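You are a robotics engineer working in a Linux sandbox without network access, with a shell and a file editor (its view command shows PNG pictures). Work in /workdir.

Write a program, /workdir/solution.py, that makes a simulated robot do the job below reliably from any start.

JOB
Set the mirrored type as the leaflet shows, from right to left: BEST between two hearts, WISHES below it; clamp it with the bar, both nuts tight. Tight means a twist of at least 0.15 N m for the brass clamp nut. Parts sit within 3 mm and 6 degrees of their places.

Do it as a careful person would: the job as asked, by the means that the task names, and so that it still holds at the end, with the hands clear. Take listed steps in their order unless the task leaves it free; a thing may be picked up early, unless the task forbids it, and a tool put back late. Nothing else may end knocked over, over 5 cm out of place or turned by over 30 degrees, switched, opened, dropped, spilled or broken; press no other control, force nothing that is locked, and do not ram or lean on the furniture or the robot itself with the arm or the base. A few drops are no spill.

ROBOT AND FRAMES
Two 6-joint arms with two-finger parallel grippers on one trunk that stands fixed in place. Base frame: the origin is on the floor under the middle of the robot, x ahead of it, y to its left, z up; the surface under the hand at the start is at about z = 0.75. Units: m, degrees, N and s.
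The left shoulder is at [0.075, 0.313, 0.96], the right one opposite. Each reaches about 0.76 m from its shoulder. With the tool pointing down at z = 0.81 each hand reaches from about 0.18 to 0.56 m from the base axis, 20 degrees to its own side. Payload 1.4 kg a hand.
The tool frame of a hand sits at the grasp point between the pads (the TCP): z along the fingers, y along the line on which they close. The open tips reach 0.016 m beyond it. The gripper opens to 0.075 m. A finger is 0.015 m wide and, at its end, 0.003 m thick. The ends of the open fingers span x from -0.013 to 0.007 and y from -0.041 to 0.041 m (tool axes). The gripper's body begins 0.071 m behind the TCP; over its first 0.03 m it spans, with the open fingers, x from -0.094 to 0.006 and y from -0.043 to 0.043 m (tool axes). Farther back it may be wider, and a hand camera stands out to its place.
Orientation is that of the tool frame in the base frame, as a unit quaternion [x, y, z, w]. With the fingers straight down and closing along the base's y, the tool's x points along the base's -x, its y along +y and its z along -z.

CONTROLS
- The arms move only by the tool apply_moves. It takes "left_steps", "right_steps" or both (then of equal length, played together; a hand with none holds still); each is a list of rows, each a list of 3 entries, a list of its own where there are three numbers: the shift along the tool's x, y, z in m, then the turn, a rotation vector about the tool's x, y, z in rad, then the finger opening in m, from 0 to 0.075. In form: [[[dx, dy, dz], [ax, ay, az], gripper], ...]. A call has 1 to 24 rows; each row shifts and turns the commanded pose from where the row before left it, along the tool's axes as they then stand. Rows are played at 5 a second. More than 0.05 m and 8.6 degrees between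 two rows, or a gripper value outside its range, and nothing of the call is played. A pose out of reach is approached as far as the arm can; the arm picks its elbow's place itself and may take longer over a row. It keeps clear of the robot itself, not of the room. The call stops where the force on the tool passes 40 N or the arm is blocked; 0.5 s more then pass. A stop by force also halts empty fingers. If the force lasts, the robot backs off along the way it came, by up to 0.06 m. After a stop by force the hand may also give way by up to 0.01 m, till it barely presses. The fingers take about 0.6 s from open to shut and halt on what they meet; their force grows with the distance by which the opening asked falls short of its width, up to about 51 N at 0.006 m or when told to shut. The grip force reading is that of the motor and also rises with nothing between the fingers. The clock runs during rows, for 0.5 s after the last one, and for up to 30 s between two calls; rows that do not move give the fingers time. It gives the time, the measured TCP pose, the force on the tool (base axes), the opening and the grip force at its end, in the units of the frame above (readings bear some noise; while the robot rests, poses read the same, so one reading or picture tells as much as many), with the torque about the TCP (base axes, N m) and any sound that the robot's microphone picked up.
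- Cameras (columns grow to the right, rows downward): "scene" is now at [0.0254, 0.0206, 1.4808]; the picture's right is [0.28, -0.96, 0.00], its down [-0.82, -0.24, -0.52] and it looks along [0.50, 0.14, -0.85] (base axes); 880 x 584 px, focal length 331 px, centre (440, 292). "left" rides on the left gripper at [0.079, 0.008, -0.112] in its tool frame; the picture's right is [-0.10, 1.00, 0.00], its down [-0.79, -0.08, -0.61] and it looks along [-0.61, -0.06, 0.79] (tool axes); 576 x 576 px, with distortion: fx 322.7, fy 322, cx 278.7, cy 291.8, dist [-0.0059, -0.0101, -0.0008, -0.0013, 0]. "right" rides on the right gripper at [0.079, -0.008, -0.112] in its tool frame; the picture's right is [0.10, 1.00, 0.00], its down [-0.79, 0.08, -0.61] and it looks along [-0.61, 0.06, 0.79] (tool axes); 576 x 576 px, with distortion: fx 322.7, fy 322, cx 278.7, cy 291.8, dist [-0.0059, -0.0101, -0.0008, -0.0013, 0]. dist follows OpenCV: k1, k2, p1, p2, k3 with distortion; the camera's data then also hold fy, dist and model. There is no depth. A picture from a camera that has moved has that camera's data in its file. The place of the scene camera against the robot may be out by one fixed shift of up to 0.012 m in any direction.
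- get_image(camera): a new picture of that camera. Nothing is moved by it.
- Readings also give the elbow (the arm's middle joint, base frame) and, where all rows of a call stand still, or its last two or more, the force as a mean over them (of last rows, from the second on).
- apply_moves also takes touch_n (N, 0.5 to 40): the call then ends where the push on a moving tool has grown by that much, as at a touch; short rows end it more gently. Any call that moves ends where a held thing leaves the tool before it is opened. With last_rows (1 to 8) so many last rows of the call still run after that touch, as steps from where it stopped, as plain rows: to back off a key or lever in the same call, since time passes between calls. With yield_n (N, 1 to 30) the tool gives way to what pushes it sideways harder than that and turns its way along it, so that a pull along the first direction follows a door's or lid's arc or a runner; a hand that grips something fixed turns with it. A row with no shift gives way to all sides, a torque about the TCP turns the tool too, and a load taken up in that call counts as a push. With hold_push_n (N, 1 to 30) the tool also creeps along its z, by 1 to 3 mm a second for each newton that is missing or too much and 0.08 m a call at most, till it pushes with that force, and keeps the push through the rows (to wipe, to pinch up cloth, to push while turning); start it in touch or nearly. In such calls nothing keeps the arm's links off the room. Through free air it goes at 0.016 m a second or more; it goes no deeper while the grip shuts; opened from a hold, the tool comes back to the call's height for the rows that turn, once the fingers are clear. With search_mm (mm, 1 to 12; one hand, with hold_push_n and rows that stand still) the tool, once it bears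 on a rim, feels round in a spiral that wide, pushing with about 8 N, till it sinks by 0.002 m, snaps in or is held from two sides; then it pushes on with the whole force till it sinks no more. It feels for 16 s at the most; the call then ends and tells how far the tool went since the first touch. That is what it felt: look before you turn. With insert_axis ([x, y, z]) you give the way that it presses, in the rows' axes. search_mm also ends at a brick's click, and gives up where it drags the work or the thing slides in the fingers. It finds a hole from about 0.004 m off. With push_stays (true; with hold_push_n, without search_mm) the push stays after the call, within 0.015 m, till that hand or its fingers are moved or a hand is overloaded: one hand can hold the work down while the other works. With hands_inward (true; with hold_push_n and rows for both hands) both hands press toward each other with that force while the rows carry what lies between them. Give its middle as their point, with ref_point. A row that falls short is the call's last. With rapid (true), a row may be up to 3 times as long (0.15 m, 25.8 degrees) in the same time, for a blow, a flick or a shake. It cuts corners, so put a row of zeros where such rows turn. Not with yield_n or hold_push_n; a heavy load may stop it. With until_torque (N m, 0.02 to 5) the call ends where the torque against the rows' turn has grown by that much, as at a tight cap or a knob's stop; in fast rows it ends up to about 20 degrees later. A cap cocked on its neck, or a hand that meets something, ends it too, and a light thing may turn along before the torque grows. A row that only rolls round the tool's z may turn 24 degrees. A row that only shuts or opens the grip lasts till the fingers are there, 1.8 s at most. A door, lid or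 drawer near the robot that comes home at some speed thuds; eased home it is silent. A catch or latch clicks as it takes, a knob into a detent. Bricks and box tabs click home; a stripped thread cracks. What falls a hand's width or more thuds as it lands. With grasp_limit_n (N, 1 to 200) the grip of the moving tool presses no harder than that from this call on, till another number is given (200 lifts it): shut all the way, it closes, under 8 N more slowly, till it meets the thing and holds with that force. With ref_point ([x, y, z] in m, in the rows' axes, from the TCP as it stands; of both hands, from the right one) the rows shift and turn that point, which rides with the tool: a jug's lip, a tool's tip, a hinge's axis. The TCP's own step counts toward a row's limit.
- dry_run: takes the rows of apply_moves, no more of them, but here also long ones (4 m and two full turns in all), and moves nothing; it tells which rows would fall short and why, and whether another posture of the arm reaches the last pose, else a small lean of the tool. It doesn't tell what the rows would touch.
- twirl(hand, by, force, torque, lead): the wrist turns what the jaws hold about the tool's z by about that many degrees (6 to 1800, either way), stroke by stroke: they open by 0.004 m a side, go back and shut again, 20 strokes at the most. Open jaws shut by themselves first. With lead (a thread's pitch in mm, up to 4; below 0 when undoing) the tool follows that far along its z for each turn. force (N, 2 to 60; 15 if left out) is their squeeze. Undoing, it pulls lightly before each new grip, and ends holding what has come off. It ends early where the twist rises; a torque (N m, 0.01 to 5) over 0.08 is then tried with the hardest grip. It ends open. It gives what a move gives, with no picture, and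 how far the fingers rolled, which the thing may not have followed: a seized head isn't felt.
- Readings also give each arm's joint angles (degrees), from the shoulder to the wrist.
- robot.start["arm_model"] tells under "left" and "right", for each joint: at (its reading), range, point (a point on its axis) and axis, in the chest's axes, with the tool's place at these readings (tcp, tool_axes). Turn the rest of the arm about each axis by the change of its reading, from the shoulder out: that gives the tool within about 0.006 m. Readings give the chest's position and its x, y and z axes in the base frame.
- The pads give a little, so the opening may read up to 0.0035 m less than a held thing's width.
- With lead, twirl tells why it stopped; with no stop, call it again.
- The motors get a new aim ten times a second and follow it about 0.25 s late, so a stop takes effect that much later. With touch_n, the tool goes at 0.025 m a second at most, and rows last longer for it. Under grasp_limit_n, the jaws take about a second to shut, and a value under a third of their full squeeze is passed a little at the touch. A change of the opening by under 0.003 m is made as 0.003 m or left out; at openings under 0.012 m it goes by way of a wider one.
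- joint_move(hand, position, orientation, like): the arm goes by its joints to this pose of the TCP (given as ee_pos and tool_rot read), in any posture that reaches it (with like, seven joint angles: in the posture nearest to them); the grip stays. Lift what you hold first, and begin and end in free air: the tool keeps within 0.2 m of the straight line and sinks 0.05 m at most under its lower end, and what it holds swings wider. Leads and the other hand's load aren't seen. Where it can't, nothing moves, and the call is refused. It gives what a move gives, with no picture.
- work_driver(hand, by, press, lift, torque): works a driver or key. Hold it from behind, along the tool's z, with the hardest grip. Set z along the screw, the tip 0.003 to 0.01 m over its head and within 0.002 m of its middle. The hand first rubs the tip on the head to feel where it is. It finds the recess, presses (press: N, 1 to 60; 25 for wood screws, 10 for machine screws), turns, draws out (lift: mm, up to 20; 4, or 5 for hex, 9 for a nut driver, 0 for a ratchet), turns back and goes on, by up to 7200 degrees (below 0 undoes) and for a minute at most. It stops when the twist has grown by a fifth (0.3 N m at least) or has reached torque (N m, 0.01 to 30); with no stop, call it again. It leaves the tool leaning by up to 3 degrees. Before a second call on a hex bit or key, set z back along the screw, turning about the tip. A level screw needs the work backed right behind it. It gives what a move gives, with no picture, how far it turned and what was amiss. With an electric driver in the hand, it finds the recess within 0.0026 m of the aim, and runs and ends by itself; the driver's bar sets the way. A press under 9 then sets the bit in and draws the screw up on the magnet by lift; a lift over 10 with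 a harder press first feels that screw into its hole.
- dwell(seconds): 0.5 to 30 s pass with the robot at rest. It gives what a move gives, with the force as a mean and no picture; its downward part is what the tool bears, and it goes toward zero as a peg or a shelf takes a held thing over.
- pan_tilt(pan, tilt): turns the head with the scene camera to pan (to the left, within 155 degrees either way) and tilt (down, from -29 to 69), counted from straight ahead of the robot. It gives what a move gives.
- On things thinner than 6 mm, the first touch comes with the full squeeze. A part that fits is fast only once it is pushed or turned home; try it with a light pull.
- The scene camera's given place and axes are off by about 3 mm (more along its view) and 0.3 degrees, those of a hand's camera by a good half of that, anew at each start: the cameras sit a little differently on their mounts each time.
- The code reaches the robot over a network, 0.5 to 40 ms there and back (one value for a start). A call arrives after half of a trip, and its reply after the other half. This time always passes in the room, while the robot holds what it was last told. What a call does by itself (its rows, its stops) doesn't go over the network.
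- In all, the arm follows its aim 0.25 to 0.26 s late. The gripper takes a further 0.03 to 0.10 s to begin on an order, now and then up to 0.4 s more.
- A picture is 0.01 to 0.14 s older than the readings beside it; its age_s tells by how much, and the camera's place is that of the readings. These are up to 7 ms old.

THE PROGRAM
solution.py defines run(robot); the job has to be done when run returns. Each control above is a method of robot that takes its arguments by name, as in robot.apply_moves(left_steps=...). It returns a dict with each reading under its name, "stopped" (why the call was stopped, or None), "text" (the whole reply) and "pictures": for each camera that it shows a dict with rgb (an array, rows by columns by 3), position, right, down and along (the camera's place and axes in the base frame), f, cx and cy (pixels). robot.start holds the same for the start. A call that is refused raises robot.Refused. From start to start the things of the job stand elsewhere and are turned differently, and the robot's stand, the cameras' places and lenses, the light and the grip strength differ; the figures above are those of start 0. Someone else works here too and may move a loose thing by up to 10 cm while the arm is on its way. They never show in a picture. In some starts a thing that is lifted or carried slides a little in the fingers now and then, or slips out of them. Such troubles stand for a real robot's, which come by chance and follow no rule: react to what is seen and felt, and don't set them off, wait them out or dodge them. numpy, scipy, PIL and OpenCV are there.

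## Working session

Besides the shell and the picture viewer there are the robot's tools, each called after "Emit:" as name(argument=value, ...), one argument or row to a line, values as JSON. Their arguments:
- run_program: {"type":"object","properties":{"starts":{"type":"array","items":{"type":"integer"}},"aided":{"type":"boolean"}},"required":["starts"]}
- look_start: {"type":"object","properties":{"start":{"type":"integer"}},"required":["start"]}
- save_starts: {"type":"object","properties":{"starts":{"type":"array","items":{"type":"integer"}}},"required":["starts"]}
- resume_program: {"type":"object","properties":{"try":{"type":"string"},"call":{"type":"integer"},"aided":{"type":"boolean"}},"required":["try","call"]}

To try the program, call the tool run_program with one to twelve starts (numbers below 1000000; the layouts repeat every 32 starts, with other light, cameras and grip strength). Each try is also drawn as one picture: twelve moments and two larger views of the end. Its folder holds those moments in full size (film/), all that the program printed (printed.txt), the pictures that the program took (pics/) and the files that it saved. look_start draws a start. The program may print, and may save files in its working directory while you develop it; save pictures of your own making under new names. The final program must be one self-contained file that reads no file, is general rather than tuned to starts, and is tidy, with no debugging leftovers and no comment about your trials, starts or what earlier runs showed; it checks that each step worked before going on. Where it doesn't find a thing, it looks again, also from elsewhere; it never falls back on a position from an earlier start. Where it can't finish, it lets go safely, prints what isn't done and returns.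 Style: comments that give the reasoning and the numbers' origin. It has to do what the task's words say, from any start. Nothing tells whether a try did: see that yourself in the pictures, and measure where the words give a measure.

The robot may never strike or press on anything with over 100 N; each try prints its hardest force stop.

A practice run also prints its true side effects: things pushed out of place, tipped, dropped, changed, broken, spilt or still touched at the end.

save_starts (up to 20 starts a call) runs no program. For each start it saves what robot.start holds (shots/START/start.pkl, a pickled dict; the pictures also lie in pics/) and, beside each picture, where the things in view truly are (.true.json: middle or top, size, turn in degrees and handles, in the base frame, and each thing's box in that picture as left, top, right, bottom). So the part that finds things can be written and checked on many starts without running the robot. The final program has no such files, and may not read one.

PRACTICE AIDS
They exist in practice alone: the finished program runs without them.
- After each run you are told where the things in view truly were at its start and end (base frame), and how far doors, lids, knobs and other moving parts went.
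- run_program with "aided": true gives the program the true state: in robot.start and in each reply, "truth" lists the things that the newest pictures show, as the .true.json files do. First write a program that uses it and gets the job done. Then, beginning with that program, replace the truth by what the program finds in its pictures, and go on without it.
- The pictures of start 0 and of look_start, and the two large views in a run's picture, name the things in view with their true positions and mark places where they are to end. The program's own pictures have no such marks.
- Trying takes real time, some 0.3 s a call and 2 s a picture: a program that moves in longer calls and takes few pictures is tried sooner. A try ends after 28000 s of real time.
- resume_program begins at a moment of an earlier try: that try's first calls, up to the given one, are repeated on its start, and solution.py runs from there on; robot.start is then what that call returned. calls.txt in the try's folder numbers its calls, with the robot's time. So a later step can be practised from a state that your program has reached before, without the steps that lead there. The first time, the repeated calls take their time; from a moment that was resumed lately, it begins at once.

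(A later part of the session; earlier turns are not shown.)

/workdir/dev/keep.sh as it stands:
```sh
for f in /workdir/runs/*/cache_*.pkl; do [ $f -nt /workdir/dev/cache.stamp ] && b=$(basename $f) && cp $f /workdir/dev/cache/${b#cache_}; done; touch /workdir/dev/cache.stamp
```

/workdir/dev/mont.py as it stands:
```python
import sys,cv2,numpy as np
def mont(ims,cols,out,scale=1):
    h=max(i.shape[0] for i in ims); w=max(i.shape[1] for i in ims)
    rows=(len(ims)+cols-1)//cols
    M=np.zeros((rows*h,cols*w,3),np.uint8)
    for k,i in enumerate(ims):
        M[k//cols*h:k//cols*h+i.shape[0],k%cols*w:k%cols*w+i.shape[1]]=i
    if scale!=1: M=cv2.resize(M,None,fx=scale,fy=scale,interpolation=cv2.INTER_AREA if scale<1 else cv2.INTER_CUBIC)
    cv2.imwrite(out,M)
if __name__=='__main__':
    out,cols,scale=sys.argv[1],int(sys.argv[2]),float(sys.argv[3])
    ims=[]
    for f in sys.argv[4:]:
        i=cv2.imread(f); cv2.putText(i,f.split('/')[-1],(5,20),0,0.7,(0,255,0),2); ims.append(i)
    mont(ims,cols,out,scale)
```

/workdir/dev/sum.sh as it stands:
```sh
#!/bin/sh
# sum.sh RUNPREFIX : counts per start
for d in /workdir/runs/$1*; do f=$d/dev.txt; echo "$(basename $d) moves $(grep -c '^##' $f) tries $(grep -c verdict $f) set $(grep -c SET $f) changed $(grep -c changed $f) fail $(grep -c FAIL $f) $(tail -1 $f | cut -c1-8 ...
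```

Emit:
run_program(
  starts=[2,10,14,18,22,24,4,5,8,11,12,13],
  aided=true,
)

```text
start 2: the program ran to its end; ended at 1439 s after 936 calls; force stops 0; side effects: none; picture: runs/028_start2/film.png
truly, at the start (base frame, m): heart type block middle [0.422, 0.283, 0.774], turned 77.0 degrees; letter b type block middle [0.349, -0.221, 0.765], turned -31.0 degrees; letter e type block middle [0.355, 0.216, 0.76], turned 157.0 degrees; letter s type block middle [0.535, -0.185, 0.774], turned 26.0 degrees; letter t type block middle [0.552, 0.247, 0.774], turned 170.0 degrees; heart type block middle [0.537, -0.264, 0.774], turned 47.0 degrees; letter w type block middle [0.501, 0.396, 0.76], turned 60.0 degrees; letter i type block middle [0.252, -0.128, 0.765], turned 14.0 degrees; letter s type block middle [0.386, -0.317, 0.76], turned -157.0 degrees; letter h type block middle [0.465, -0.32, 0.76], turned -63.0 degrees; letter e type block middle [0.565, 0.327, 0.774], turned -6.0 degrees; letter s type block middle [0.357, 0.383, 0.764], turned 61.0 degrees; clamp bar middle [0.551, 0.04, 0.771], turned -90.0 degrees; brass clamp nut middle [0.419, -0.187, 0.764], turned -41.0 degrees; brass clamp nut middle [0.378, -0.122, 0.762], turned 90.0 degrees; letter n type block middle [0.429, 0.22, 0.774], turned -90.0 degrees
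truly, at the end (base frame, m): heart type block middle [0.476, -0.019, 0.78], turned -90.0 degrees; letter b type block middle [0.476, 0.005, 0.78], turned -89.0 degrees; letter e type block middle [0.432, 0.077, 0.78], turned -90.0 degrees; letter s type block middle [0.476, 0.053, 0.78], turned -90.0 degrees; letter t type block middle [0.476, 0.078, 0.78], turned -90.0 degrees; heart type block middle [0.476, 0.101, 0.78], turned -89.0 degrees; letter w type block middle [0.432, -0.019, 0.78], turned -90.0 degrees; letter i type block middle [0.432, 0.005, 0.78], turned 90.0 degrees; letter s type block middle [0.432, 0.029, 0.78], turned -90.0 degrees; letter h type block middle [0.432, 0.053, 0.78], turned -90.0 degrees; letter e type block middle [0.476, 0.029, 0.78], turned -90.0 degrees; letter s type block middle [0.432, 0.102, 0.78], turned -90.0 degrees; clamp bar middle [0.453, 0.041, 0.777], turned -90.0 degrees; brass clamp nut middle [0.454, -0.067, 0.786], turned 136.0 degrees; brass clamp nut middle [0.454, 0.149, 0.785], turned -11.0 degrees; letter a type block middle [0.489, 0.331, 0.774], turned -90.0 degrees
The type is set and clamped, and both nuts are tight.

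start 10: the program ran to its end; ended at 1774 s after 1210 calls; force stops 0; side effects: none; picture: runs/028_start10/film.png
truly, at the start (base frame, m): letter b type block middle [0.519, -0.144, 0.774], turned 107.0 degrees; letter e type block middle [0.457, 0.446, 0.76], turned -107.0 degrees; letter s type block middle [0.553, -0.252, 0.77], turned 31.0 degrees; heart type block middle [0.378, -0.206, 0.765], turned -45.0 degrees; letter i type block middle [0.525, -0.19, 0.774], turned -2.0 degrees; letter s type block middle [0.496, -0.077, 0.774], turned 139.0 degrees; letter h type block middle [0.597, -0.082, 0.774], turned 66.0 degrees; letter e type block middle [0.599, 0.27, 0.774], turned -90.0 degrees; letter s type block middle [0.527, 0.432, 0.77], turned -145.0 degrees; clamp bar middle [0.601, 0.09, 0.771], turned -90.0 degrees; brass clamp nut middle [0.384, -0.106, 0.755], turned 132.0 degrees; brass clamp nut middle [0.3, -0.077, 0.755], turned 93.0 degrees; letter n type block middle [0.479, 0.27, 0.774], turned -90.0 degrees; steel type chase middle [0.505, 0.09, 0.775], turned -90.0 degrees; letter f type block middle [0.539, 0.27, 0.774], turned -90.0 degrees; desk top right drawer middle [0.462, -0.462, 0.636], slid to 0.0 (shut 0.0, open 0.33)
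truly, at the end (base frame, m): heart type block middle [0.527, 0.031, 0.78], turned -90.0 degrees; letter b type block middle [0.527, 0.054, 0.78], turned -90.0 degrees; letter e type block middle [0.482, 0.127, 0.78], turned -90.0 degrees; letter s type block middle [0.526, 0.102, 0.78], turned -90.0 degrees; letter t type block middle [0.526, 0.126, 0.78], turned -90.0 degrees; heart type block middle [0.527, 0.151, 0.78], turned -90.0 degrees; letter w type block middle [0.482, 0.031, 0.78], turned -90.0 degrees; letter i type block middle [0.482, 0.055, 0.78], turned 90.0 degrees; letter s type block middle [0.482, 0.151, 0.78], turned -90.0 degrees; letter h type block middle [0.482, 0.103, 0.78], turned -90.0 degrees; letter e type block middle [0.526, 0.079, 0.78], turned -90.0 degrees; letter s type block middle [0.482, 0.079, 0.78], turned -90.0 degrees; clamp bar middle [0.504, 0.091, 0.777], turned -90.0 degrees; brass clamp nut middle [0.504, -0.017, 0.786], turned -51.0 degrees; brass clamp nut middle [0.505, 0.199, 0.785], turned 100.0 degrees; letter n type block middle [0.479, 0.27, 0.774], turned -90.0 degrees
truly, parts that move: desk top right drawer slides from 0 (shut) to 330 (open) mm: 0 at the start, 0 to 0 on the way, 0 at the end; desk top left drawer slides from 0 (shut) to 330 (open) mm: 0 at the start, 0 to 0 on the way, 0 at the end
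The type is set and clamped, and both nuts are tight.

start 14: the program ran to its end; ended at 1259 s after 824 calls; force stops 0; side effects: none; picture: runs/028_start14/film.png
truly, at the start (base frame, m): heart type block middle [0.461, 0.26, 0.774], turned 104.0 degrees; letter b type block middle [0.45, -0.174, 0.774], turned 28.0 degrees; letter e type block middle [0.541, 0.226, 0.774], turned 62.0 degrees; letter s type block middle [0.426, -0.272, 0.77], turned -132.0 degrees; letter t type block middle [0.6, 0.137, 0.774], turned 90.0 degrees; heart type block middle [0.544, -0.293, 0.774], turned 66.0 degrees; letter w type block middle [0.417, 0.335, 0.76], turned 118.0 degrees; letter i type block middle [0.413, -0.349, 0.76], turned 78.0 degrees; letter s type block middle [0.517, -0.172, 0.774], turned 74.0 degrees; letter h type block middle [0.546, -0.234, 0.774], turned -134.0 degrees; letter e type block middle [0.405, 0.225, 0.76], turned -96.0 degrees; letter s type block middle [0.548, 0.346, 0.76], turned 134.0 degrees; clamp bar middle [0.601, -0.01, 0.771], turned -90.0 degrees; brass clamp nut middle [0.598, -0.303, 0.764], turned 44.0 degrees; brass clamp nut middle [0.482, -0.23, 0.764], turned 133.0 degrees; letter n type block middle [0.479, 0.17, 0.774], turned -90.0 degrees
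truly, at the end (base frame, m): heart type block middle [0.527, -0.07, 0.78], turned -90.0 degrees; letter b type block middle [0.527, -0.046, 0.78], turned -90.0 degrees; letter e type block middle [0.527, -0.022, 0.78], turned -90.0 degrees; letter s type block middle [0.483, 0.05, 0.78], turned -90.0 degrees; letter t type block middle [0.527, 0.026, 0.78], turned -90.0 degrees; heart type block middle [0.527, 0.05, 0.78], turned -90.0 degrees; letter w type block middle [0.483, -0.07, 0.78], turned -90.0 degrees; letter i type block middle [0.483, -0.046, 0.78], turned 90.0 degrees; letter s type block middle [0.527, 0.002, 0.78], turned -90.0 degrees; letter h type block middle [0.483, 0.002, 0.78], turned -90.0 degrees; letter e type block middle [0.483, 0.026, 0.78], turned -90.0 degrees; letter s type block middle [0.483, -0.022, 0.78], turned -90.0 degrees; clamp bar middle [0.504, -0.009, 0.777], turned -90.0 degrees; brass clamp nut middle [0.505, 0.098, 0.785], turned 152.0 degrees; brass clamp nut middle [0.505, -0.118, 0.786], turned -126.0 degrees; letter a type block middle [0.539, 0.28, 0.774], turned -90.0 degrees
truly, parts that move: desk top left drawer slides from 0 (shut) to 330 (open) mm: 0 at the start, 0 to 0 on the way, 0 at the end; desk top right drawer slides from 0 (shut) to 330 (open) mm: 0 at the start, 0 to 0 on the way, 0 at the end
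The type is set and clamped, and both nuts are tight.

start 18: the program did not end by itself; ended at 84 s after 70 calls; force stops 0; side effects: none; picture: runs/028_start18/film.png
truly, at the start (base frame, m): heart type block middle [0.502, 0.211, 0.774], turned 20.0 degrees; letter b type block middle [0.558, -0.249, 0.774], turned 117.0 degrees; letter e type block middle [0.475, 0.16, 0.77], turned -50.0 degrees; letter s type block middle [0.389, -0.268, 0.765], turned -73.0 degrees; letter t type block middle [0.647, 0.237, 0.774], turned -9.0 degrees; heart type block middle [0.61, -0.416, 0.76], turned 55.0 degrees; letter w type block middle [0.551, 0.301, 0.76], turned 145.0 degrees; letter i type block middle [0.44, -0.303, 0.765], turned 86.0 degrees; letter s type block middle [0.497, -0.358, 0.774], turned -113.0 degrees; letter h type block middle [0.499, -0.249, 0.774], turned -163.0 degrees; letter e type block middle [0.466, 0.088, 0.76], turned 2.0 degrees; letter s type block middle [0.511, 0.26, 0.774], turned 44.0 degrees; clamp bar middle [0.651, -0.06, 0.771], turned -90.0 degrees; brass clamp nut middle [0.552, -0.332, 0.764], turned -7.0 degrees; brass clamp nut middle [0.628, -0.328, 0.764], turned -2.0 degrees; desk top left drawer middle [0.512, 0.489, 0.636], slid to 0.0 (shut 0.0, open 0.33)
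truly, at the end (base frame, m): heart type block middle [0.502, 0.211, 0.774], turned 20.0 degrees; letter b type block middle [0.558, -0.249, 0.774], turned 117.0 degrees; letter e type block middle [0.475, 0.16, 0.77], turned -50.0 degrees; letter s type block middle [0.389, -0.268, 0.765], turned -73.0 degrees; letter t type block middle [0.647, 0.237, 0.774], turned -9.0 degrees; heart type block middle [0.61, -0.416, 0.76], turned 55.0 degrees; letter w type block middle [0.551, 0.301, 0.76], turned 145.0 degrees; letter i type block middle [0.44, -0.303, 0.765], turned 86.0 degrees; letter s type block middle [0.497, -0.358, 0.774], turned -113.0 degrees; letter h type block middle [0.499, -0.249, 0.774], turned -163.0 degrees; letter e type block middle [0.466, 0.088, 0.76], turned 2.0 degrees; letter s type block middle [0.511, 0.26, 0.774], turned 44.0 degrees; clamp bar middle [0.651, -0.06, 0.771], turned -90.0 degrees; brass clamp nut middle [0.552, -0.332, 0.764], turned -7.0 degrees; brass clamp nut middle [0.628, -0.328, 0.764], turned -2.0 degrees; letter f type block middle [0.589, 0.12, 0.774], turned -90.0 degrees
truly, parts that move: desk top left drawer slides from 0 (shut) to 330 (open) mm: 0 at the start, 0 to 0 on the way, 0 at the end; desk top right drawer slides from 0 (shut) to 330 (open) mm: 0 at the start, 0 to 0 on the way, 0 at the end

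start 22: the program did not end by itself; ended at 145 s after 106 calls; force stops 0; side effects: none; picture: runs/028_start22/film.png
truly, at the start (base frame, m): heart type block middle [0.49, 0.243, 0.76], turned -6.0 degrees; letter b type block middle [0.456, -0.456, 0.769], turned 161.0 degrees; letter e type block middle [0.599, 0.18, 0.774], turned -90.0 degrees; letter s type block middle [0.586, -0.283, 0.774], turned 111.0 degrees; letter t type block middle [0.487, 0.119, 0.774], turned 46.0 degrees; heart type block middle [0.549, -0.475, 0.76], turned 73.0 degrees; letter w type block middle [0.454, 0.246, 0.76], turned 123.0 degrees; letter i type block middle [0.536, -0.314, 0.774], turned -44.0 degrees; letter s type block middle [0.359, -0.29, 0.765], turned 127.0 degrees; letter h type block middle [0.46, -0.273, 0.774], turned -42.0 degrees; letter e type block middle [0.554, 0.137, 0.774], turned -144.0 degrees; letter s type block middle [0.564, 0.218, 0.774], turned 82.0 degrees; clamp bar middle [0.601, -0.11, 0.771], turned -90.0 degrees; brass clamp nut middle [0.518, -0.403, 0.764], turned 67.0 degrees; brass clamp nut middle [0.605, -0.367, 0.764], turned 23.0 degrees; desk top left drawer middle [0.462, 0.439, 0.636], slid to 0.0 (shut 0.0, open 0.33)
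truly, at the end (base frame, m): heart type block middle [0.49, 0.243, 0.76], turned -6.0 degrees; letter b type block middle [0.456, -0.456, 0.769], turned 161.0 degrees; letter e type block middle [0.599, 0.18, 0.774], turned -90.0 degrees; letter s type block middle [0.586, -0.283, 0.774], turned 111.0 degrees; letter t type block middle [0.487, 0.119, 0.774], turned 46.0 degrees; heart type block middle [0.549, -0.475, 0.76], turned 73.0 degrees; letter w type block middle [0.454, 0.246, 0.76], turned 123.0 degrees; letter i type block middle [0.536, -0.314, 0.774], turned -44.0 degrees; letter s type block middle [0.359, -0.29, 0.765], turned 127.0 degrees; letter h type block middle [0.46, -0.273, 0.774], turned -42.0 degrees; letter e type block middle [0.554, 0.137, 0.774], turned -144.0 degrees; letter s type block middle [0.564, 0.218, 0.774], turned 82.0 degrees; clamp bar middle [0.601, -0.11, 0.771], turned -90.0 degrees; brass clamp nut middle [0.518, -0.403, 0.764], turned 67.0 degrees; brass clamp nut middle [0.605, -0.367, 0.764], turned 23.0 degrees; letter n type block middle [0.479, 0.07, 0.774], turned -90.0 degrees
truly, parts that move: desk top left drawer slides from 0 (shut) to 330 (open) mm: 0 at the start, 0 to 0 on the way, 0 at the end

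start 24: the program ran to its end; ended at 1410 s after 895 calls; force stops 0; side effects: none; picture: runs/028_start24/film.png
truly, at the start (base frame, m): heart type block middle [0.484, 0.443, 0.76], turned 4.0 degrees; letter b type block middle [0.306, -0.111, 0.765], turned 44.0 degrees; letter e type block middle [0.36, 0.439, 0.76], turned -11.0 degrees; letter s type block middle [0.53, -0.114, 0.774], turned 87.0 degrees; heart type block middle [0.558, -0.253, 0.765], turned 99.0 degrees; letter w type block middle [0.401, 0.311, 0.774], turned -34.0 degrees; letter i type block middle [0.485, -0.111, 0.774], turned -17.0 degrees; letter s type block middle [0.559, -0.159, 0.774], turned -160.0 degrees; letter h type block middle [0.392, -0.186, 0.774], turned 3.0 degrees; letter e type block middle [0.549, 0.27, 0.774], turned -90.0 degrees; letter s type block middle [0.555, 0.393, 0.774], turned 174.0 degrees; clamp bar middle [0.551, 0.09, 0.771], turned -90.0 degrees; brass clamp nut middle [0.364, -0.076, 0.755], turned -64.0 degrees; brass clamp nut middle [0.446, -0.256, 0.755], turned -87.0 degrees; letter n type block middle [0.429, 0.27, 0.774], turned -90.0 degrees; letter f type block middle [0.489, 0.27, 0.774], turned -90.0 degrees
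truly, at the end (base frame, m): heart type block middle [0.477, 0.151, 0.78], turned -89.0 degrees; letter b type block middle [0.476, 0.056, 0.78], turned -90.0 degrees; letter e type block middle [0.433, 0.128, 0.78], turned -90.0 degrees; letter s type block middle [0.433, 0.079, 0.78], turned -90.0 degrees; letter t type block middle [0.476, 0.127, 0.78], turned -90.0 degrees; heart type block middle [0.477, 0.031, 0.78], turned -90.0 degrees; letter w type block middle [0.432, 0.031, 0.78], turned -90.0 degrees; letter i type block middle [0.432, 0.055, 0.78], turned 90.0 degrees; letter s type block middle [0.477, 0.103, 0.78], turned -89.0 degrees; letter h type block middle [0.433, 0.103, 0.78], turned -90.0 degrees; letter e type block middle [0.476, 0.079, 0.78], turned -89.0 degrees; letter s type block middle [0.433, 0.151, 0.78], turned -90.0 degrees; clamp bar middle [0.454, 0.091, 0.777], turned -90.0 degrees; brass clamp nut middle [0.455, -0.017, 0.786], turned 73.0 degrees; brass clamp nut middle [0.455, 0.199, 0.785], turned -47.0 degrees; letter a type block middle [0.489, 0.381, 0.774], turned -90.0 degrees
The type is set and clamped, and both nuts are tight.

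start 4: the program did not end by itself; ended at 116 s after 90 calls; force stops 0; side effects: none; picture: runs/028_start4/film.png
truly, at the start (base frame, m): heart type block middle [0.413, 0.298, 0.76], turned -36.0 degrees; letter b type block middle [0.605, -0.307, 0.765], turned -83.0 degrees; letter e type block middle [0.568, 0.397, 0.76], turned -104.0 degrees; letter s type block middle [0.52, -0.196, 0.774], turned 80.0 degrees; letter t type block middle [0.454, 0.382, 0.77], turned 9.0 degrees; heart type block middle [0.51, -0.307, 0.769], turned -19.0 degrees; letter i type block middle [0.408, -0.133, 0.76], turned -175.0 degrees; letter s type block middle [0.567, -0.202, 0.774], turned 12.0 degrees; letter h type block middle [0.386, -0.218, 0.765], turned 64.0 degrees; clamp bar middle [0.601, 0.04, 0.771], turned -90.0 degrees; brass clamp nut middle [0.47, -0.274, 0.764], turned -178.0 degrees; brass clamp nut middle [0.312, -0.2, 0.755], turned 158.0 degrees; letter n type block middle [0.479, 0.22, 0.774], turned -90.0 degrees; steel type chase middle [0.505, 0.04, 0.775], turned -90.0 degrees; letter f type block middle [0.539, 0.22, 0.774], turned -90.0 degrees; wood type board middle [0.535, 0.04, 0.758], turned -90.0 degrees
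truly, at the end (base frame, m): heart type block middle [0.413, 0.298, 0.76], turned -36.0 degrees; letter e type block middle [0.568, 0.397, 0.76], turned -104.0 degrees; letter s type block middle [0.52, -0.196, 0.774], turned 80.0 degrees; letter t type block middle [0.454, 0.382, 0.77], turned 9.0 degrees; heart type block middle [0.386, -0.019, 0.765], turned -150.0 degrees; letter w type block middle [0.594, 0.318, 0.774], turned -10.0 degrees; letter i type block middle [0.408, -0.133, 0.76], turned -175.0 degrees; letter s type block middle [0.567, -0.202, 0.774], turned 12.0 degrees; letter h type block middle [0.386, -0.218, 0.765], turned 64.0 degrees; letter e type block middle [0.493, 0.325, 0.774], turned 0.0 degrees; letter s type block middle [0.501, 0.278, 0.774], turned -115.0 degrees; clamp bar middle [0.601, 0.04, 0.771], turned -90.0 degrees; brass clamp nut middle [0.47, -0.274, 0.764], turned -178.0 degrees; brass clamp nut middle [0.312, -0.2, 0.755], turned 158.0 degrees; steel type chase middle [0.505, 0.04, 0.775], turned -90.0 degrees; wood type board middle [0.535, 0.04, 0.758], turned -90.0 degrees
truly, parts that move: desk top left drawer slides from 0 (shut) to 330 (open) mm: 0 at the start, 0 to 0 on the way, 0 at the end; desk top right drawer slides from 0 (shut) to 330 (open) mm: 0 at the start, 0 to 0 on the way, 0 at the end

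start 5: the program ran to its end; ended at 1901 s after 1353 calls; force stops 0; side effects: none; picture: runs/028_start5/film.png
truly, at the start (base frame, m): letter b type block middle [0.373, -0.139, 0.769], turned -105.0 degrees; letter s type block middle [0.49, -0.162, 0.774], turned 176.0 degrees; heart type block middle [0.489, -0.309, 0.765], turned 47.0 degrees; letter w type block middle [0.515, 0.399, 0.76], turned -58.0 degrees; letter i type block middle [0.395, -0.271, 0.774], turned 119.0 degrees; letter s type block middle [0.314, -0.134, 0.765], turned 83.0 degrees; letter h type block middle [0.455, -0.255, 0.774], turned 0.0 degrees; letter e type block middle [0.549, 0.22, 0.774], turned -90.0 degrees; letter s type block middle [0.392, 0.305, 0.774], turned -114.0 degrees; clamp bar middle [0.551, 0.04, 0.771], turned -90.0 degrees; brass clamp nut middle [0.553, -0.305, 0.755], turned 176.0 degrees; brass clamp nut middle [0.503, -0.223, 0.764], turned 52.0 degrees; letter n type block middle [0.429, 0.22, 0.774], turned -90.0 degrees; steel type chase middle [0.455, 0.04, 0.775], turned -90.0 degrees; letter f type block middle [0.489, 0.22, 0.774], turned -90.0 degrees; wood type board middle [0.485, 0.04, 0.758], turned -90.0 degrees
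truly, at the end (base frame, m): heart type block middle [0.472, 0.104, 0.78], turned -89.0 degrees; letter b type block middle [0.473, 0.009, 0.78], turned -89.0 degrees; letter e type block middle [0.428, 0.08, 0.78], turned -90.0 degrees; letter s type block middle [0.472, 0.057, 0.78], turned -89.0 degrees; letter t type block middle [0.472, 0.08, 0.78], turned -89.0 degrees; heart type block middle [0.473, -0.015, 0.78], turned -89.0 degrees; letter w type block middle [0.429, -0.016, 0.78], turned -89.0 degrees; letter i type block middle [0.429, 0.008, 0.78], turned -90.0 degrees; letter s type block middle [0.429, 0.032, 0.78], turned -90.0 degrees; letter h type block middle [0.428, 0.056, 0.78], turned -90.0 degrees; letter e type block middle [0.473, 0.032, 0.78], turned -90.0 degrees; letter s type block middle [0.428, 0.104, 0.78], turned -90.0 degrees; clamp bar middle [0.45, 0.045, 0.777], turned -90.0 degrees; brass clamp nut middle [0.452, -0.063, 0.786], turned 19.0 degrees; brass clamp nut middle [0.45, 0.153, 0.785], turned -115.0 degrees; letter a type block middle [0.482, 0.334, 0.774], turned -89.0 degrees
The type is set and clamped, and both nuts are tight.

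start 8: the program ran to its end; ended at 1883 s after 1341 calls; force stops 0; side effects: none; picture: runs/028_start8/film.png
truly, at the start (base frame, m): heart type block middle [0.484, 0.374, 0.765], turned 67.0 degrees; letter b type block middle [0.502, -0.185, 0.774], turned 159.0 degrees; letter e type block middle [0.586, 0.331, 0.77], turned 38.0 degrees; letter s type block middle [0.599, -0.19, 0.774], turned -90.0 degrees; letter t type block middle [0.567, 0.232, 0.774], turned 28.0 degrees; heart type block middle [0.573, -0.235, 0.774], turned 46.0 degrees; letter w type block middle [0.526, 0.316, 0.774], turned 104.0 degrees; letter i type block middle [0.48, -0.315, 0.774], turned -15.0 degrees; letter s type block middle [0.477, -0.251, 0.774], turned -95.0 degrees; letter h type block middle [0.394, -0.266, 0.765], turned 152.0 degrees; letter e type block middle [0.599, 0.17, 0.774], turned -90.0 degrees; letter s type block middle [0.479, 0.28, 0.774], turned -90.0 degrees; clamp bar middle [0.601, -0.01, 0.771], turned -90.0 degrees; brass clamp nut middle [0.353, -0.186, 0.755], turned -1.0 degrees; brass clamp nut middle [0.574, -0.319, 0.764], turned 134.0 degrees; desk top left drawer middle [0.462, 0.539, 0.636], slid to 0.0 (shut 0.0, open 0.33)
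truly, at the end (base frame, m): heart type block middle [0.516, -0.072, 0.785], turned -94.0 degrees; letter b type block middle [0.518, -0.048, 0.785], turned -93.0 degrees; letter e type block middle [0.519, -0.024, 0.784], turned -93.0 degrees; letter s type block middle [0.48, 0.05, 0.782], turned -93.0 degrees; letter t type block middle [0.522, 0.024, 0.783], turned -94.0 degrees; heart type block middle [0.523, 0.048, 0.782], turned -93.0 degrees; letter w type block middle [0.472, -0.069, 0.786], turned -93.0 degrees; letter i type block middle [0.473, -0.046, 0.785], turned 87.0 degrees; letter s type block middle [0.52, 0.0, 0.783], turned -93.0 degrees; letter h type block middle [0.476, 0.002, 0.783], turned -93.0 degrees; letter e type block middle [0.478, 0.026, 0.783], turned -93.0 degrees; letter s type block middle [0.475, -0.022, 0.784], turned -93.0 degrees; clamp bar middle [0.497, -0.011, 0.781], turned -93.0 degrees; brass clamp nut middle [0.492, -0.118, 0.795], turned 112.0 degrees; brass clamp nut middle [0.47, -0.091, 0.789], turned -92.0 degrees; letter a type block middle [0.539, 0.281, 0.774], turned -90.0 degrees
truly, parts that move: desk top left drawer slides from 0 (shut) to 330 (open) mm: 0 at the start, 0 to 0 on the way, 0 at the end; desk top right drawer slides from 0 (shut) to 330 (open) mm: 0 at the start, 0 to 0 on the way, 0 at the end
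Not done: tightening the nuts (the nut is out of reach).

start 11: the program ran to its end; ended at 1374 s after 884 calls; force stops 1, the hardest at 40 N; side effects: none; picture: runs/028_start11/film.png
truly, at the start (base frame, m): heart type block middle [0.415, 0.292, 0.76], turned -173.0 degrees; letter b type block middle [0.566, -0.185, 0.774], turned 167.0 degrees; letter e type block middle [0.59, 0.16, 0.774], turned -83.0 degrees; letter s type block middle [0.454, -0.29, 0.774], turned -60.0 degrees; letter t type block middle [0.613, 0.286, 0.774], turned -19.0 degrees; heart type block middle [0.49, -0.371, 0.76], turned -107.0 degrees; letter w type block middle [0.485, 0.219, 0.774], turned 19.0 degrees; letter i type block middle [0.346, -0.252, 0.765], turned 124.0 degrees; letter s type block middle [0.603, -0.371, 0.76], turned -178.0 degrees; letter h type block middle [0.494, -0.196, 0.774], turned 61.0 degrees; letter e type block middle [0.405, 0.19, 0.76], turned 139.0 degrees; letter s type block middle [0.484, 0.303, 0.774], turned -104.0 degrees; clamp bar middle [0.601, -0.01, 0.771], turned -90.0 degrees; brass clamp nut middle [0.319, -0.175, 0.755], turned -123.0 degrees; brass clamp nut middle [0.542, -0.278, 0.764], turned 63.0 degrees; letter a type block middle [0.539, 0.28, 0.774], turned -90.0 degrees
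truly, at the end (base frame, m): heart type block middle [0.526, -0.069, 0.78], turned -90.0 degrees; letter b type block middle [0.526, -0.045, 0.78], turned -90.0 degrees; letter e type block middle [0.526, -0.021, 0.78], turned -90.0 degrees; letter s type block middle [0.482, -0.021, 0.78], turned -90.0 degrees; letter t type block middle [0.526, 0.027, 0.78], turned -90.0 degrees; heart type block middle [0.526, 0.051, 0.78], turned -90.0 degrees; letter w type block middle [0.482, -0.069, 0.78], turned -90.0 degrees; letter i type block middle [0.482, -0.045, 0.78], turned -90.0 degrees; letter s type block middle [0.483, 0.051, 0.78], turned -91.0 degrees; letter h type block middle [0.482, 0.003, 0.78], turned -90.0 degrees; letter e type block middle [0.482, 0.027, 0.78], turned -90.0 degrees; letter s type block middle [0.526, 0.003, 0.78], turned -91.0 degrees; clamp bar middle [0.503, -0.009, 0.777], turned -90.0 degrees; brass clamp nut middle [0.505, 0.099, 0.785], turned 91.0 degrees; brass clamp nut middle [0.504, -0.117, 0.786], turned -168.0 degrees; letter a type block middle [0.539, 0.281, 0.774], turned -90.0 degrees
truly, parts that move: desk top right drawer slides from 0 (shut) to 330 (open) mm: 0 at the start, 0 to 0 on the way, 0 at the end
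The type is set and clamped, and both nuts are tight.

start 12: the program ran to its end; ended at 1282 s after 824 calls; force stops 0; side effects: none; picture: runs/028_start12/film.png
truly, at the start (base frame, m): heart type block middle [0.429, 0.275, 0.774], turned -90.0 degrees; letter b type block middle [0.549, -0.147, 0.774], turned 0.0 degrees; letter e type block middle [0.549, 0.33, 0.774], turned -90.0 degrees; letter s type block middle [0.298, -0.135, 0.765], turned -134.0 degrees; letter t type block middle [0.558, 0.288, 0.774], turned 0.0 degrees; heart type block middle [0.511, -0.269, 0.774], turned 10.0 degrees; letter w type block middle [0.36, 0.312, 0.76], turned 109.0 degrees; letter i type block middle [0.426, -0.217, 0.774], turned -154.0 degrees; letter s type block middle [0.505, -0.175, 0.774], turned -66.0 degrees; letter h type block middle [0.391, -0.152, 0.774], turned -178.0 degrees; letter e type block middle [0.549, 0.22, 0.774], turned -90.0 degrees; letter s type block middle [0.505, 0.391, 0.76], turned 79.0 degrees; clamp bar middle [0.551, 0.04, 0.771], turned -90.0 degrees; brass clamp nut middle [0.427, -0.28, 0.764], turned 166.0 degrees; brass clamp nut middle [0.436, -0.156, 0.764], turned -75.0 degrees; letter n type block middle [0.429, 0.22, 0.774], turned -90.0 degrees
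truly, at the end (base frame, m): heart type block middle [0.476, -0.019, 0.78], turned -90.0 degrees; letter b type block middle [0.476, 0.005, 0.78], turned -90.0 degrees; letter e type block middle [0.432, 0.077, 0.78], turned -90.0 degrees; letter s type block middle [0.476, 0.054, 0.78], turned -90.0 degrees; letter t type block middle [0.476, 0.077, 0.78], turned -90.0 degrees; heart type block middle [0.476, 0.101, 0.78], turned -89.0 degrees; letter w type block middle [0.432, -0.019, 0.78], turned -90.0 degrees; letter i type block middle [0.432, 0.005, 0.78], turned -90.0 degrees; letter s type block middle [0.432, 0.029, 0.78], turned -90.0 degrees; letter h type block middle [0.432, 0.053, 0.78], turned -90.0 degrees; letter e type block middle [0.476, 0.03, 0.78], turned -90.0 degrees; letter s type block middle [0.432, 0.101, 0.78], turned -90.0 degrees; clamp bar middle [0.453, 0.041, 0.777], turned -90.0 degrees; brass clamp nut middle [0.454, -0.067, 0.786], turned -126.0 degrees; brass clamp nut middle [0.454, 0.149, 0.785], turned -122.0 degrees; letter a type block middle [0.489, 0.331, 0.774], turned -90.0 degrees
The type is set and clamped, and both nuts are tight.

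start 13: the program ran to its end; ended at 1136 s after 733 calls; force stops 0; side effects: none; picture: runs/028_start13/film.png
truly, at the start (base frame, m): heart type block middle [0.357, 0.243, 0.76], turned -156.0 degrees; letter b type block middle [0.435, -0.216, 0.774], turned -95.0 degrees; letter e type block middle [0.553, 0.38, 0.771], turned 145.0 degrees; letter s type block middle [0.318, -0.202, 0.765], turned 119.0 degrees; letter t type block middle [0.554, 0.303, 0.774], turned 149.0 degrees; heart type block middle [0.488, -0.124, 0.774], turned 150.0 degrees; letter w type block middle [0.478, 0.398, 0.76], turned -55.0 degrees; letter i type block middle [0.345, -0.143, 0.765], turned -4.0 degrees; letter s type block middle [0.442, -0.285, 0.774], turned 97.0 degrees; letter h type block middle [0.543, -0.155, 0.774], turned -22.0 degrees; letter e type block middle [0.56, 0.253, 0.774], turned -56.0 degrees; letter s type block middle [0.444, 0.399, 0.76], turned 18.0 degrees; clamp bar middle [0.551, 0.04, 0.771], turned -90.0 degrees; brass clamp nut middle [0.385, -0.286, 0.761], turned 158.0 degrees; brass clamp nut middle [0.524, -0.286, 0.764], turned 98.0 degrees; letter n type block middle [0.429, 0.22, 0.774], turned -90.0 degrees
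truly, at the end (base frame, m): heart type block middle [0.476, 0.101, 0.78], turned -89.0 degrees; letter b type block middle [0.476, 0.005, 0.78], turned -90.0 degrees; letter e type block middle [0.432, 0.077, 0.78], turned -90.0 degrees; letter s type block middle [0.432, 0.029, 0.78], turned -90.0 degrees; letter t type block middle [0.476, 0.077, 0.78], turned -90.0 degrees; heart type block middle [0.476, -0.019, 0.78], turned -90.0 degrees; letter w type block middle [0.432, -0.019, 0.78], turned -89.0 degrees; letter i type block middle [0.432, 0.005, 0.78], turned 90.0 degrees; letter s type block middle [0.476, 0.053, 0.78], turned -90.0 degrees; letter h type block middle [0.432, 0.053, 0.78], turned -90.0 degrees; letter e type block middle [0.476, 0.029, 0.78], turned -90.0 degrees; letter s type block middle [0.432, 0.101, 0.78], turned -90.0 degrees; clamp bar middle [0.453, 0.041, 0.777], turned -90.0 degrees; brass clamp nut middle [0.454, 0.149, 0.785], turned 134.0 degrees; brass clamp nut middle [0.454, -0.067, 0.786], turned -140.0 degrees; letter a type block middle [0.489, 0.331, 0.774], turned -90.0 degrees
The type is set and clamped, and both nuts are tight.
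```

```bash
cd /workdir && sh dev/keep.sh; sh dev/sum.sh 028; for s in 18 22 4; do echo "--- $s"; tail -15 runs/028_start$s/dev.txt | cut -c1-220; tail -5 runs/028_start$s/printed.txt; done
```

```text
028_start10 moves 41 tries 12 set 12 changed 0 fail 11 >> The type is set and clamped, and both nuts are tight.
028_start11 moves 32 tries 12 set 12 changed 2 fail 1 >> The type is set and clamped, and both nuts are tight.
028_start12 moves 31 tries 12 set 12 changed 1 fail 3 >> The type is set and clamped, and both nuts are tight.
028_start13 moves 28 tries 12 set 12 changed 2 fail 0 >> The type is set and clamped, and both nuts are tight.
028_start14 moves 34 tries 12 set 12 changed 3 fail 2 >> The type is set and clamped, and both nuts are tight.
028_start18 moves 0 tries 0 set 0 changed 0 fail 0 CHECKPOINT survey t=84.1
028_start2 moves 36 tries 13 set 12 changed 4 fail 3 >> The type is set and clamped, and both nuts are tight.
028_start22 moves 0 tries 0 set 0 changed 0 fail 0    bar 0.81 [96.87 93.73 -0.16] [-0.01  1.    0.  ] [-0. -0.  1.]
028_start24 moves 30 tries 12 set 12 changed 2 fail 5 >> The type is set and clamped, and both nuts are tight.
028_start4 moves 1 tries 0 set 0 changed 0 fail 0    put heart block 0.85 [-0.34  0.03 -0.02] 0.4
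028_start5 moves 35 tries 12 set 12 changed 1 fail 9 >> The type is set and clamped, and both nuts are tight.
028_start8 moves 31 tries 13 set 12 changed 0 fail 11 >> Not done: tightening the nuts (the nut is out of reach).
--- 18
   bar 0.82 [97.48 92.33  0.2 ] [ 0.  1. -0.] [-0.  0.  1.]
   found [('S block', '0.70', [-165, -210]), ('nut', '0.72', [1, -275]), ('F block', '0.75', [35, 179]), ('E block', '0.60', [-80, 223]), ('B block', '0.71', [3, -190]), ('A block', '0.72', [36, 292]), ('N block', '0.72'
CHECKPOINT survey t=84.1
--- 22
left 8 [0.11 0.1  0.69 0.18 1.25 1.6 ] [-4.59 -7.76  5.76] [ 0.78 -0.23  0.09] [-0.43 -0.07 -2.07]
right 8 [ 0.31  0.04  0.75  3.31 -0.07 -0.44] [14.15 -7.97  1.28] [-0.09  0.1   0.23] [ 1.31 -1.15 -2.26]
   bar 0.81 [96.87 93.73 -0.16] [-0.01  1.    0.  ] [-0. -0.  1.]
--- 4
   bar 0.81 [97.5  92.82  0.4 ] [-0.  1. -0.] [-0.  0.  1.]
   found [('E block', '0.73', [-14, 286]), ('A block', '0.80', [32, 292]), ('B block', '0.68', [100, -348]), ('F block', '0.70', [34, 182]), ('W block', '0.80', [87, 280]), ('H block', '0.70', [-120, -260]), ('S block', 
CHECKPOINT survey t=74.6
## heart block right cost 2.90 at [   5. -350.    1.] up [0.35 0.02 0.94] z [-0.19  0.02 -0.98] w 20.0 ('stop', array([-120.,  -60.]), array([0., 0., 1.])) t=74
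   reached [-0.74  0.07  1.26]
   took 0.75 [-0.15 -0.09  0.72] 0.1 0.0191
   put heart block 0.85 [-0.34  0.03 -0.02] 0.4
```

```bash
cd /workdir
for s in 2 10 14 24 5 8 11 12 13; do echo "--- $s"; grep -n -E "FAIL|STOP|changed|displaced" runs/028_start$s/dev.txt | cut -c1-170; done
```

```text
--- 2
102:   STOP stopped in row 2 (right hand): the held thing left the tool; the commanded pose is now the measured one [0.02, 0.04, 0.02]
103:   FAIL: the right hand was stopped: stopped in row 2 (right hand): the held thing left the tool; the commanded pose is now the measured one
121:   changed: the S block lies otherwise than it seemed
123:   changed: the S block lies otherwise than it seemed
127:   STOP stopped in row 17 (left hand): the held thing left the tool; the commanded pose is now the measured one [-0.02, 0.04, -0.03]
128:   FAIL: the left hand was stopped: stopped in row 17 (left hand): the held thing left the tool; the commanded pose is now the measured one
131:   changed: the W block lies otherwise than it seemed
209:   changed: the E block lies otherwise than it seemed
316:   FAIL: the nut didn't go onto its stud
--- 10
5:   FAIL: the heart block isn't where it should be
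10:   FAIL: the heart block isn't where it should be
58:   FAIL: the B block didn't go into its pocket
89:   FAIL: the B block didn't go into its pocket
142:   FAIL: the S block isn't where it should be
170:   FAIL: the T block isn't where it should be
209:   FAIL: the W block isn't where it should be
248:   FAIL: the S block isn't where it should be
276:   FAIL: the H block isn't where it should be
281:   FAIL: the H block isn't where it should be
306:   FAIL: the H block didn't go into its pocket
--- 14
47:   FAIL: the E block isn't where it should be
122:   changed: the W block lies otherwise than it seemed
147:   changed: the I block lies otherwise than it seemed
290:   STOP stopped in row 3 (right hand): the held thing left the tool; the commanded pose is now the measured one [-0.02, -0.02, -0.04]
291:   FAIL: the right hand was stopped: stopped in row 3 (right hand): the held thing left the tool; the commanded pose is now the measured one
294:   changed: the nut lies otherwise than it seemed
--- 24
94:   changed: the heart block lies otherwise than it seemed
186:   FAIL: the H block didn't go into its pocket
201:   FAIL: the H block isn't where it should be
238:   changed: the S block lies otherwise than it seemed
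314:   FAIL: the nut isn't where it should be
319:   FAIL: the nut isn't where it should be
324:   FAIL: the nut isn't where it should be
--- 5
109:   STOP stopped in row 1 (left hand): the held thing left the tool; the commanded pose is now the measured one [0.03, 0.07, 0.0]
110:   FAIL: the left hand was stopped: stopped in row 1 (left hand): the held thing left the tool; the commanded pose is now the measured one
113:   changed: the W block lies otherwise than it seemed
205:   FAIL: the S block isn't where it should be
266:   FAIL: the bar didn't go over its stud
307:   FAIL: the bar didn't go over its stud
350:   FAIL: the bar didn't go over its stud
391:   FAIL: the bar didn't go over its stud
432:   FAIL: the bar didn't go over its stud
473:   FAIL: the bar didn't go over its stud
521:   STOP stopped in row 7 (right hand): the held thing left the tool; the commanded pose is now the measured one [0.01, -0.02, -0.04]
522:   FAIL: the right hand was stopped: stopped in row 7 (right hand): the held thing left the tool; the commanded pose is now the measured one
--- 8
94:   FAIL: the heart block isn't where it should be
125:   FAIL: the W block isn't where it should be
240:   FAIL: the bar isn't where it should be
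283:   FAIL: the nut isn't where it should be
338:   FAIL: the nut didn't go onto its stud
392:   FAIL: the nut didn't go onto its stud
446:   FAIL: the nut didn't go onto its stud
474:   FAIL: the nut isn't where it should be
501:   FAIL: the nut isn't where it should be
515:   FAIL: the nut is out of reach
517:   FAIL: the nut is out of reach
--- 11
7:   changed: the heart block lies otherwise than it seemed
100:   changed: the S block lies otherwise than it seemed
285:   STOP stopped in row 11 (right hand): the force on the tool passed its limit at 40 N (the readings are from after the stop); the commanded pose is now the measured 
286:   FAIL: the right hand was stopped: stopped in row 11 (right hand): the force on the tool passed its limit at 40 N (the readings are from after the stop); the comman
--- 12
57:   FAIL: the S block isn't where it should be
109:   changed: the W block lies otherwise than it seemed
149:   FAIL: the S block isn't where it should be
190:   FAIL: the block isn't where it should be
--- 13
84:   changed: the heart block lies otherwise than it seemed
109:   changed: the W block lies otherwise than it seemed
```

```bash
cd /workdir && for s in 18 22 4; do ls -la --time-style=full-iso runs/028_start$s | head -20; cat runs/028_start$s/printed.txt; tail -3 runs/028_start$s/calls.txt | cut -c1-200; done; free -m; cat /sys/fs/cgroup/memory.max /sys/fs/cgroup/memory.events /sys/fs/cgroup/memory.peak 2>/dev/null; df -h /workdir | tail -1; du -sh runs
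```

```text
total 16344
drwxr-xr-x  4 agent agent     4096 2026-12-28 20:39:44.730854593 +0000 .
drwxr-xr-x 71 agent agent     4096 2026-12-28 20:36:17.938845871 +0000 ..
-rw-r--r--  1 agent agent      285 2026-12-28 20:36:05.555490644 +0000 C.pkl
-rw-r--r--  1 agent agent     1456 1970-01-01 00:00:00.000000000 +0000 calls.txt
-rw-r--r--  1 agent agent    11421 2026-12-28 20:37:43.294849471 +0000 cp_survey.pkl
-rw-r--r--  1 agent agent      648 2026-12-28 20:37:43.294849471 +0000 dev.txt
drwxr-xr-x  2 agent agent     4096 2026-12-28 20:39:44.210854571 +0000 film
-rw-r--r--  1 agent agent  1673055 1970-01-01 00:00:00.000000000 +0000 film.png
-rw-r--r--  1 agent agent    14625 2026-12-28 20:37:29.574848892 +0000 moves.pkl
drwxr-xr-x  2 agent agent     4096 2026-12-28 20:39:38.354854324 +0000 pics
-rw-r--r--  1 agent agent        0 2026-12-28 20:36:02.944485247 +0000 printed.txt
-rw-r--r--  1 agent agent   130587 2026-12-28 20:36:00.360819299 +0000 solution.py
-rw-r--r--  1 agent agent 14869556 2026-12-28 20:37:30.374848926 +0000 views.pkl
68 82.6 s get_image
69 84.1 s apply_moves
70 84.2 s get_image
total 22712
drwxr-xr-x  4 agent agent     4096 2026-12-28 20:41:55.290860100 +0000 .
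drwxr-xr-x 71 agent agent     4096 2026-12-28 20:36:17.938845871 +0000 ..
-rw-r--r--  1 agent agent      285 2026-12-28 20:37:30.290375322 +0000 C.pkl
-rw-r--r--  1 agent agent     4499 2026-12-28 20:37:30.290299211 +0000 cache_0.2005_0.4483_1.0839_0.0324_-0.0115_1.4860.pkl
-rw-r--r--  1 agent agent     2267 1970-01-01 00:00:00.000000000 +0000 calls.txt
-rw-r--r--  1 agent agent      271 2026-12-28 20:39:50.750854847 +0000 dev.txt
drwxr-xr-x  2 agent agent     4096 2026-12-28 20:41:55.278860099 +0000 film
-rw-r--r--  1 agent agent  1630044 1970-01-01 00:00:00.000000000 +0000 film.png
-rw-r--r--  1 agent agent    22356 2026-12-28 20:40:42.279640823 +0000 moves.pkl
drwxr-xr-x  2 agent agent     4096 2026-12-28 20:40:42.976620231 +0000 pics
-rw-r--r--  1 agent agent        0 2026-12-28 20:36:18.258989701 +0000 printed.txt
-rw-r--r--  1 agent agent   130587 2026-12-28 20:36:17.943589245 +0000 solution.py
-rw-r--r--  1 agent agent 21422798 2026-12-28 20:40:43.013558528 +0000 views.pkl
104 143.9 s get_image
105 145.4 s apply_moves
106 145.4 s get_image
total 19120
drwxr-xr-x  4 agent agent     4096 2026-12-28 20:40:34.490856692 +0000 .
drwxr-xr-x 71 agent agent     4096 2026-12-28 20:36:17.938845871 +0000 ..
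-rw-r--r--  1 agent agent      285 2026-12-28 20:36:18.612934354 +0000 C.pkl
-rw-r--r--  1 agent agent     1903 1970-01-01 00:00:00.000000000 +0000 calls.txt
-rw-r--r--  1 agent agent    11420 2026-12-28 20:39:46.085953400 +0000 cp_survey.pkl
-rw-r--r--  1 agent agent      933 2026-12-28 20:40:20.078856084 +0000 dev.txt
drwxr-xr-x  2 agent agent     4096 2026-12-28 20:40:34.478856691 +0000 film
-rw-r--r--  1 agent agent  1599876 1970-01-01 00:00:00.000000000 +0000 film.png
-rw-r--r--  1 agent agent    21481 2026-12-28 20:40:19.221750801 +0000 moves.pkl
drwxr-xr-x  2 agent agent     4096 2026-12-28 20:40:19.877438930 +0000 pics
-rw-r--r--  1 agent agent        0 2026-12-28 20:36:15.175082135 +0000 printed.txt
-rw-r--r--  1 agent agent   130587 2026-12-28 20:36:14.849373972 +0000 solution.py
-rw-r--r--  1 agent agent 17768526 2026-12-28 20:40:19.910856077 +0000 views.pkl
88 114.9 s apply_moves
89 115.9 s apply_moves
90 115.9 s get_image
               total        used        free      shared  buff/cache   available
Mem:            3984         278        3781          13          98        3706
Swap:              0           0           0
/dev/vda        252G  8.6G   73G  11% /
6.7G	runs
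```

```bash
cd /workdir && grep -n "\.rgb\|\.channels\|\.smooth\|BODY_ROW\|\.free" src/*.py dev/devlog.py dev/lib.py dev/show.py | cut -c1-190
```

```text
src/c_vision.py:10:        self.rgb = np.asarray(picture["rgb"])
src/c_vision.py:17:        self.free = np.ones(self.rgb.shape[:2], np.uint8)
src/c_vision.py:19:        self.smooth = cv2.GaussianBlur(self.rgb.astype(np.float32), (0, 0), 0.6) + 12.0
src/c_vision.py:20:        self.channels = np.log(self.smooth) @ MIX
src/c_vision.py:56:            cv2.fillConvexPoly(self.free, hull, 0)
src/c_vision.py:58:                cv2.polylines(self.free, [hull], True, 0, 2 * margin)
src/c_vision.py:63:        view.free = self.free.copy()
src/c_vision.py:70:        h, w = self.free.shape
src/c_vision.py:73:        return inside & (self.free[np.clip(y, 0, h - 1), np.clip(x, 0, w - 1)] > 0)
src/c_vision.py:119:    profile = sum(view.sample(view.smooth, line + k * side[:, None]) for k in (-1, 0, 1))
src/c_vision.py:187:    gx, gy = (cv2.Sobel(view.channels, cv2.CV_32F, *d, scale=0.125) for d in ((1, 0), (0, 1)))
src/c_vision.py:197:            fit = cv2.blur(cv2.dilate(fit * view.free, kernel), kernel.shape)
src/c_vision.py:214:    h, w = view.free.shape
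src/g_hand.py:6:BODY_ROW = 385                        # from here down a hand's camera shows the gripper's body
src/g_hand.py:21:    view.free[BODY_ROW:] = 0
src/i_survey.py:22:    free = cv2.erode(hand.blank.free, np.ones((41, 41), np.uint8), borderValue=0)
src/j_find.py:11:    weighted = view.channels[..., :2] * np.float32([1.0, 0.85])
src/j_find.py:18:    grain = np.median(np.abs(sharp[view.free > 0])) * np.maximum(1.0, 90 / view.smooth[..., 1])
src/j_find.py:20:        & (sharp > 0.004 + 2.0 * grain) & (view.free > 0)
src/j_find.py:25:        maps.append(np.where(view.free > 0, 255 * np.maximum(0, 1 - far / REACH_PX), UNKNOWN).astype(np.uint8))
src/j_find.py:83:            face = view.sample(view.smooth[..., 1], px)
src/j_find.py:177:    return np.median([np.percentile(view.sample(view.channels, view.project(inner))[:, 1], 60) for view in views])
src/j_find.py:206:    top = view.without(placed(world.chase, [box((-44, -124, -1), (44, 124, 0))]), 0).free < view.free
src/j_find.py:208:        warm = top & (view.channels[..., 1] > np.percentile(view.channels[..., 1][top], 10) + 0.4)
src/j_find.py:209:        clean.free |= cv2.dilate(warm.astype(np.uint8), np.ones((7, 7), np.uint8)) & view.free
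src/j_find.py:215:        cv2.polylines(clean.free, [np.rint(view.pixels(local[local[:, 2] > 0.03])).astype(np.int32)], False, 0, 9)
src/j_find.py:216:    return cv2.GaussianBlur((view.edges * clean.free).astype(np.float32), (0, 0), 11)
src/l_handle.py:85:    view.free, view.nearness = np.ones_like(view.free), None
src/l_handle.py:86:    view.free[BODY_ROW:] = 0
src/m_type.py:83:    match = cv2.matchTemplate(view.sample(view.smooth[..., 1], px), TEMPLATES[glyph], cv2.TM_CCOEFF_NORMED)
dev/devlog.py:15:    rec['png']=cv2.imencode('.png',v.rgb[...,::-1],[cv2.IMWRITE_PNG_COMPRESSION,1])[1]
dev/lib.py:18:def canvas(v,s=2): return cv2.resize(v.rgb[...,::-1],None,fx=s,fy=s,interpolation=cv2.INTER_CUBIC)
```

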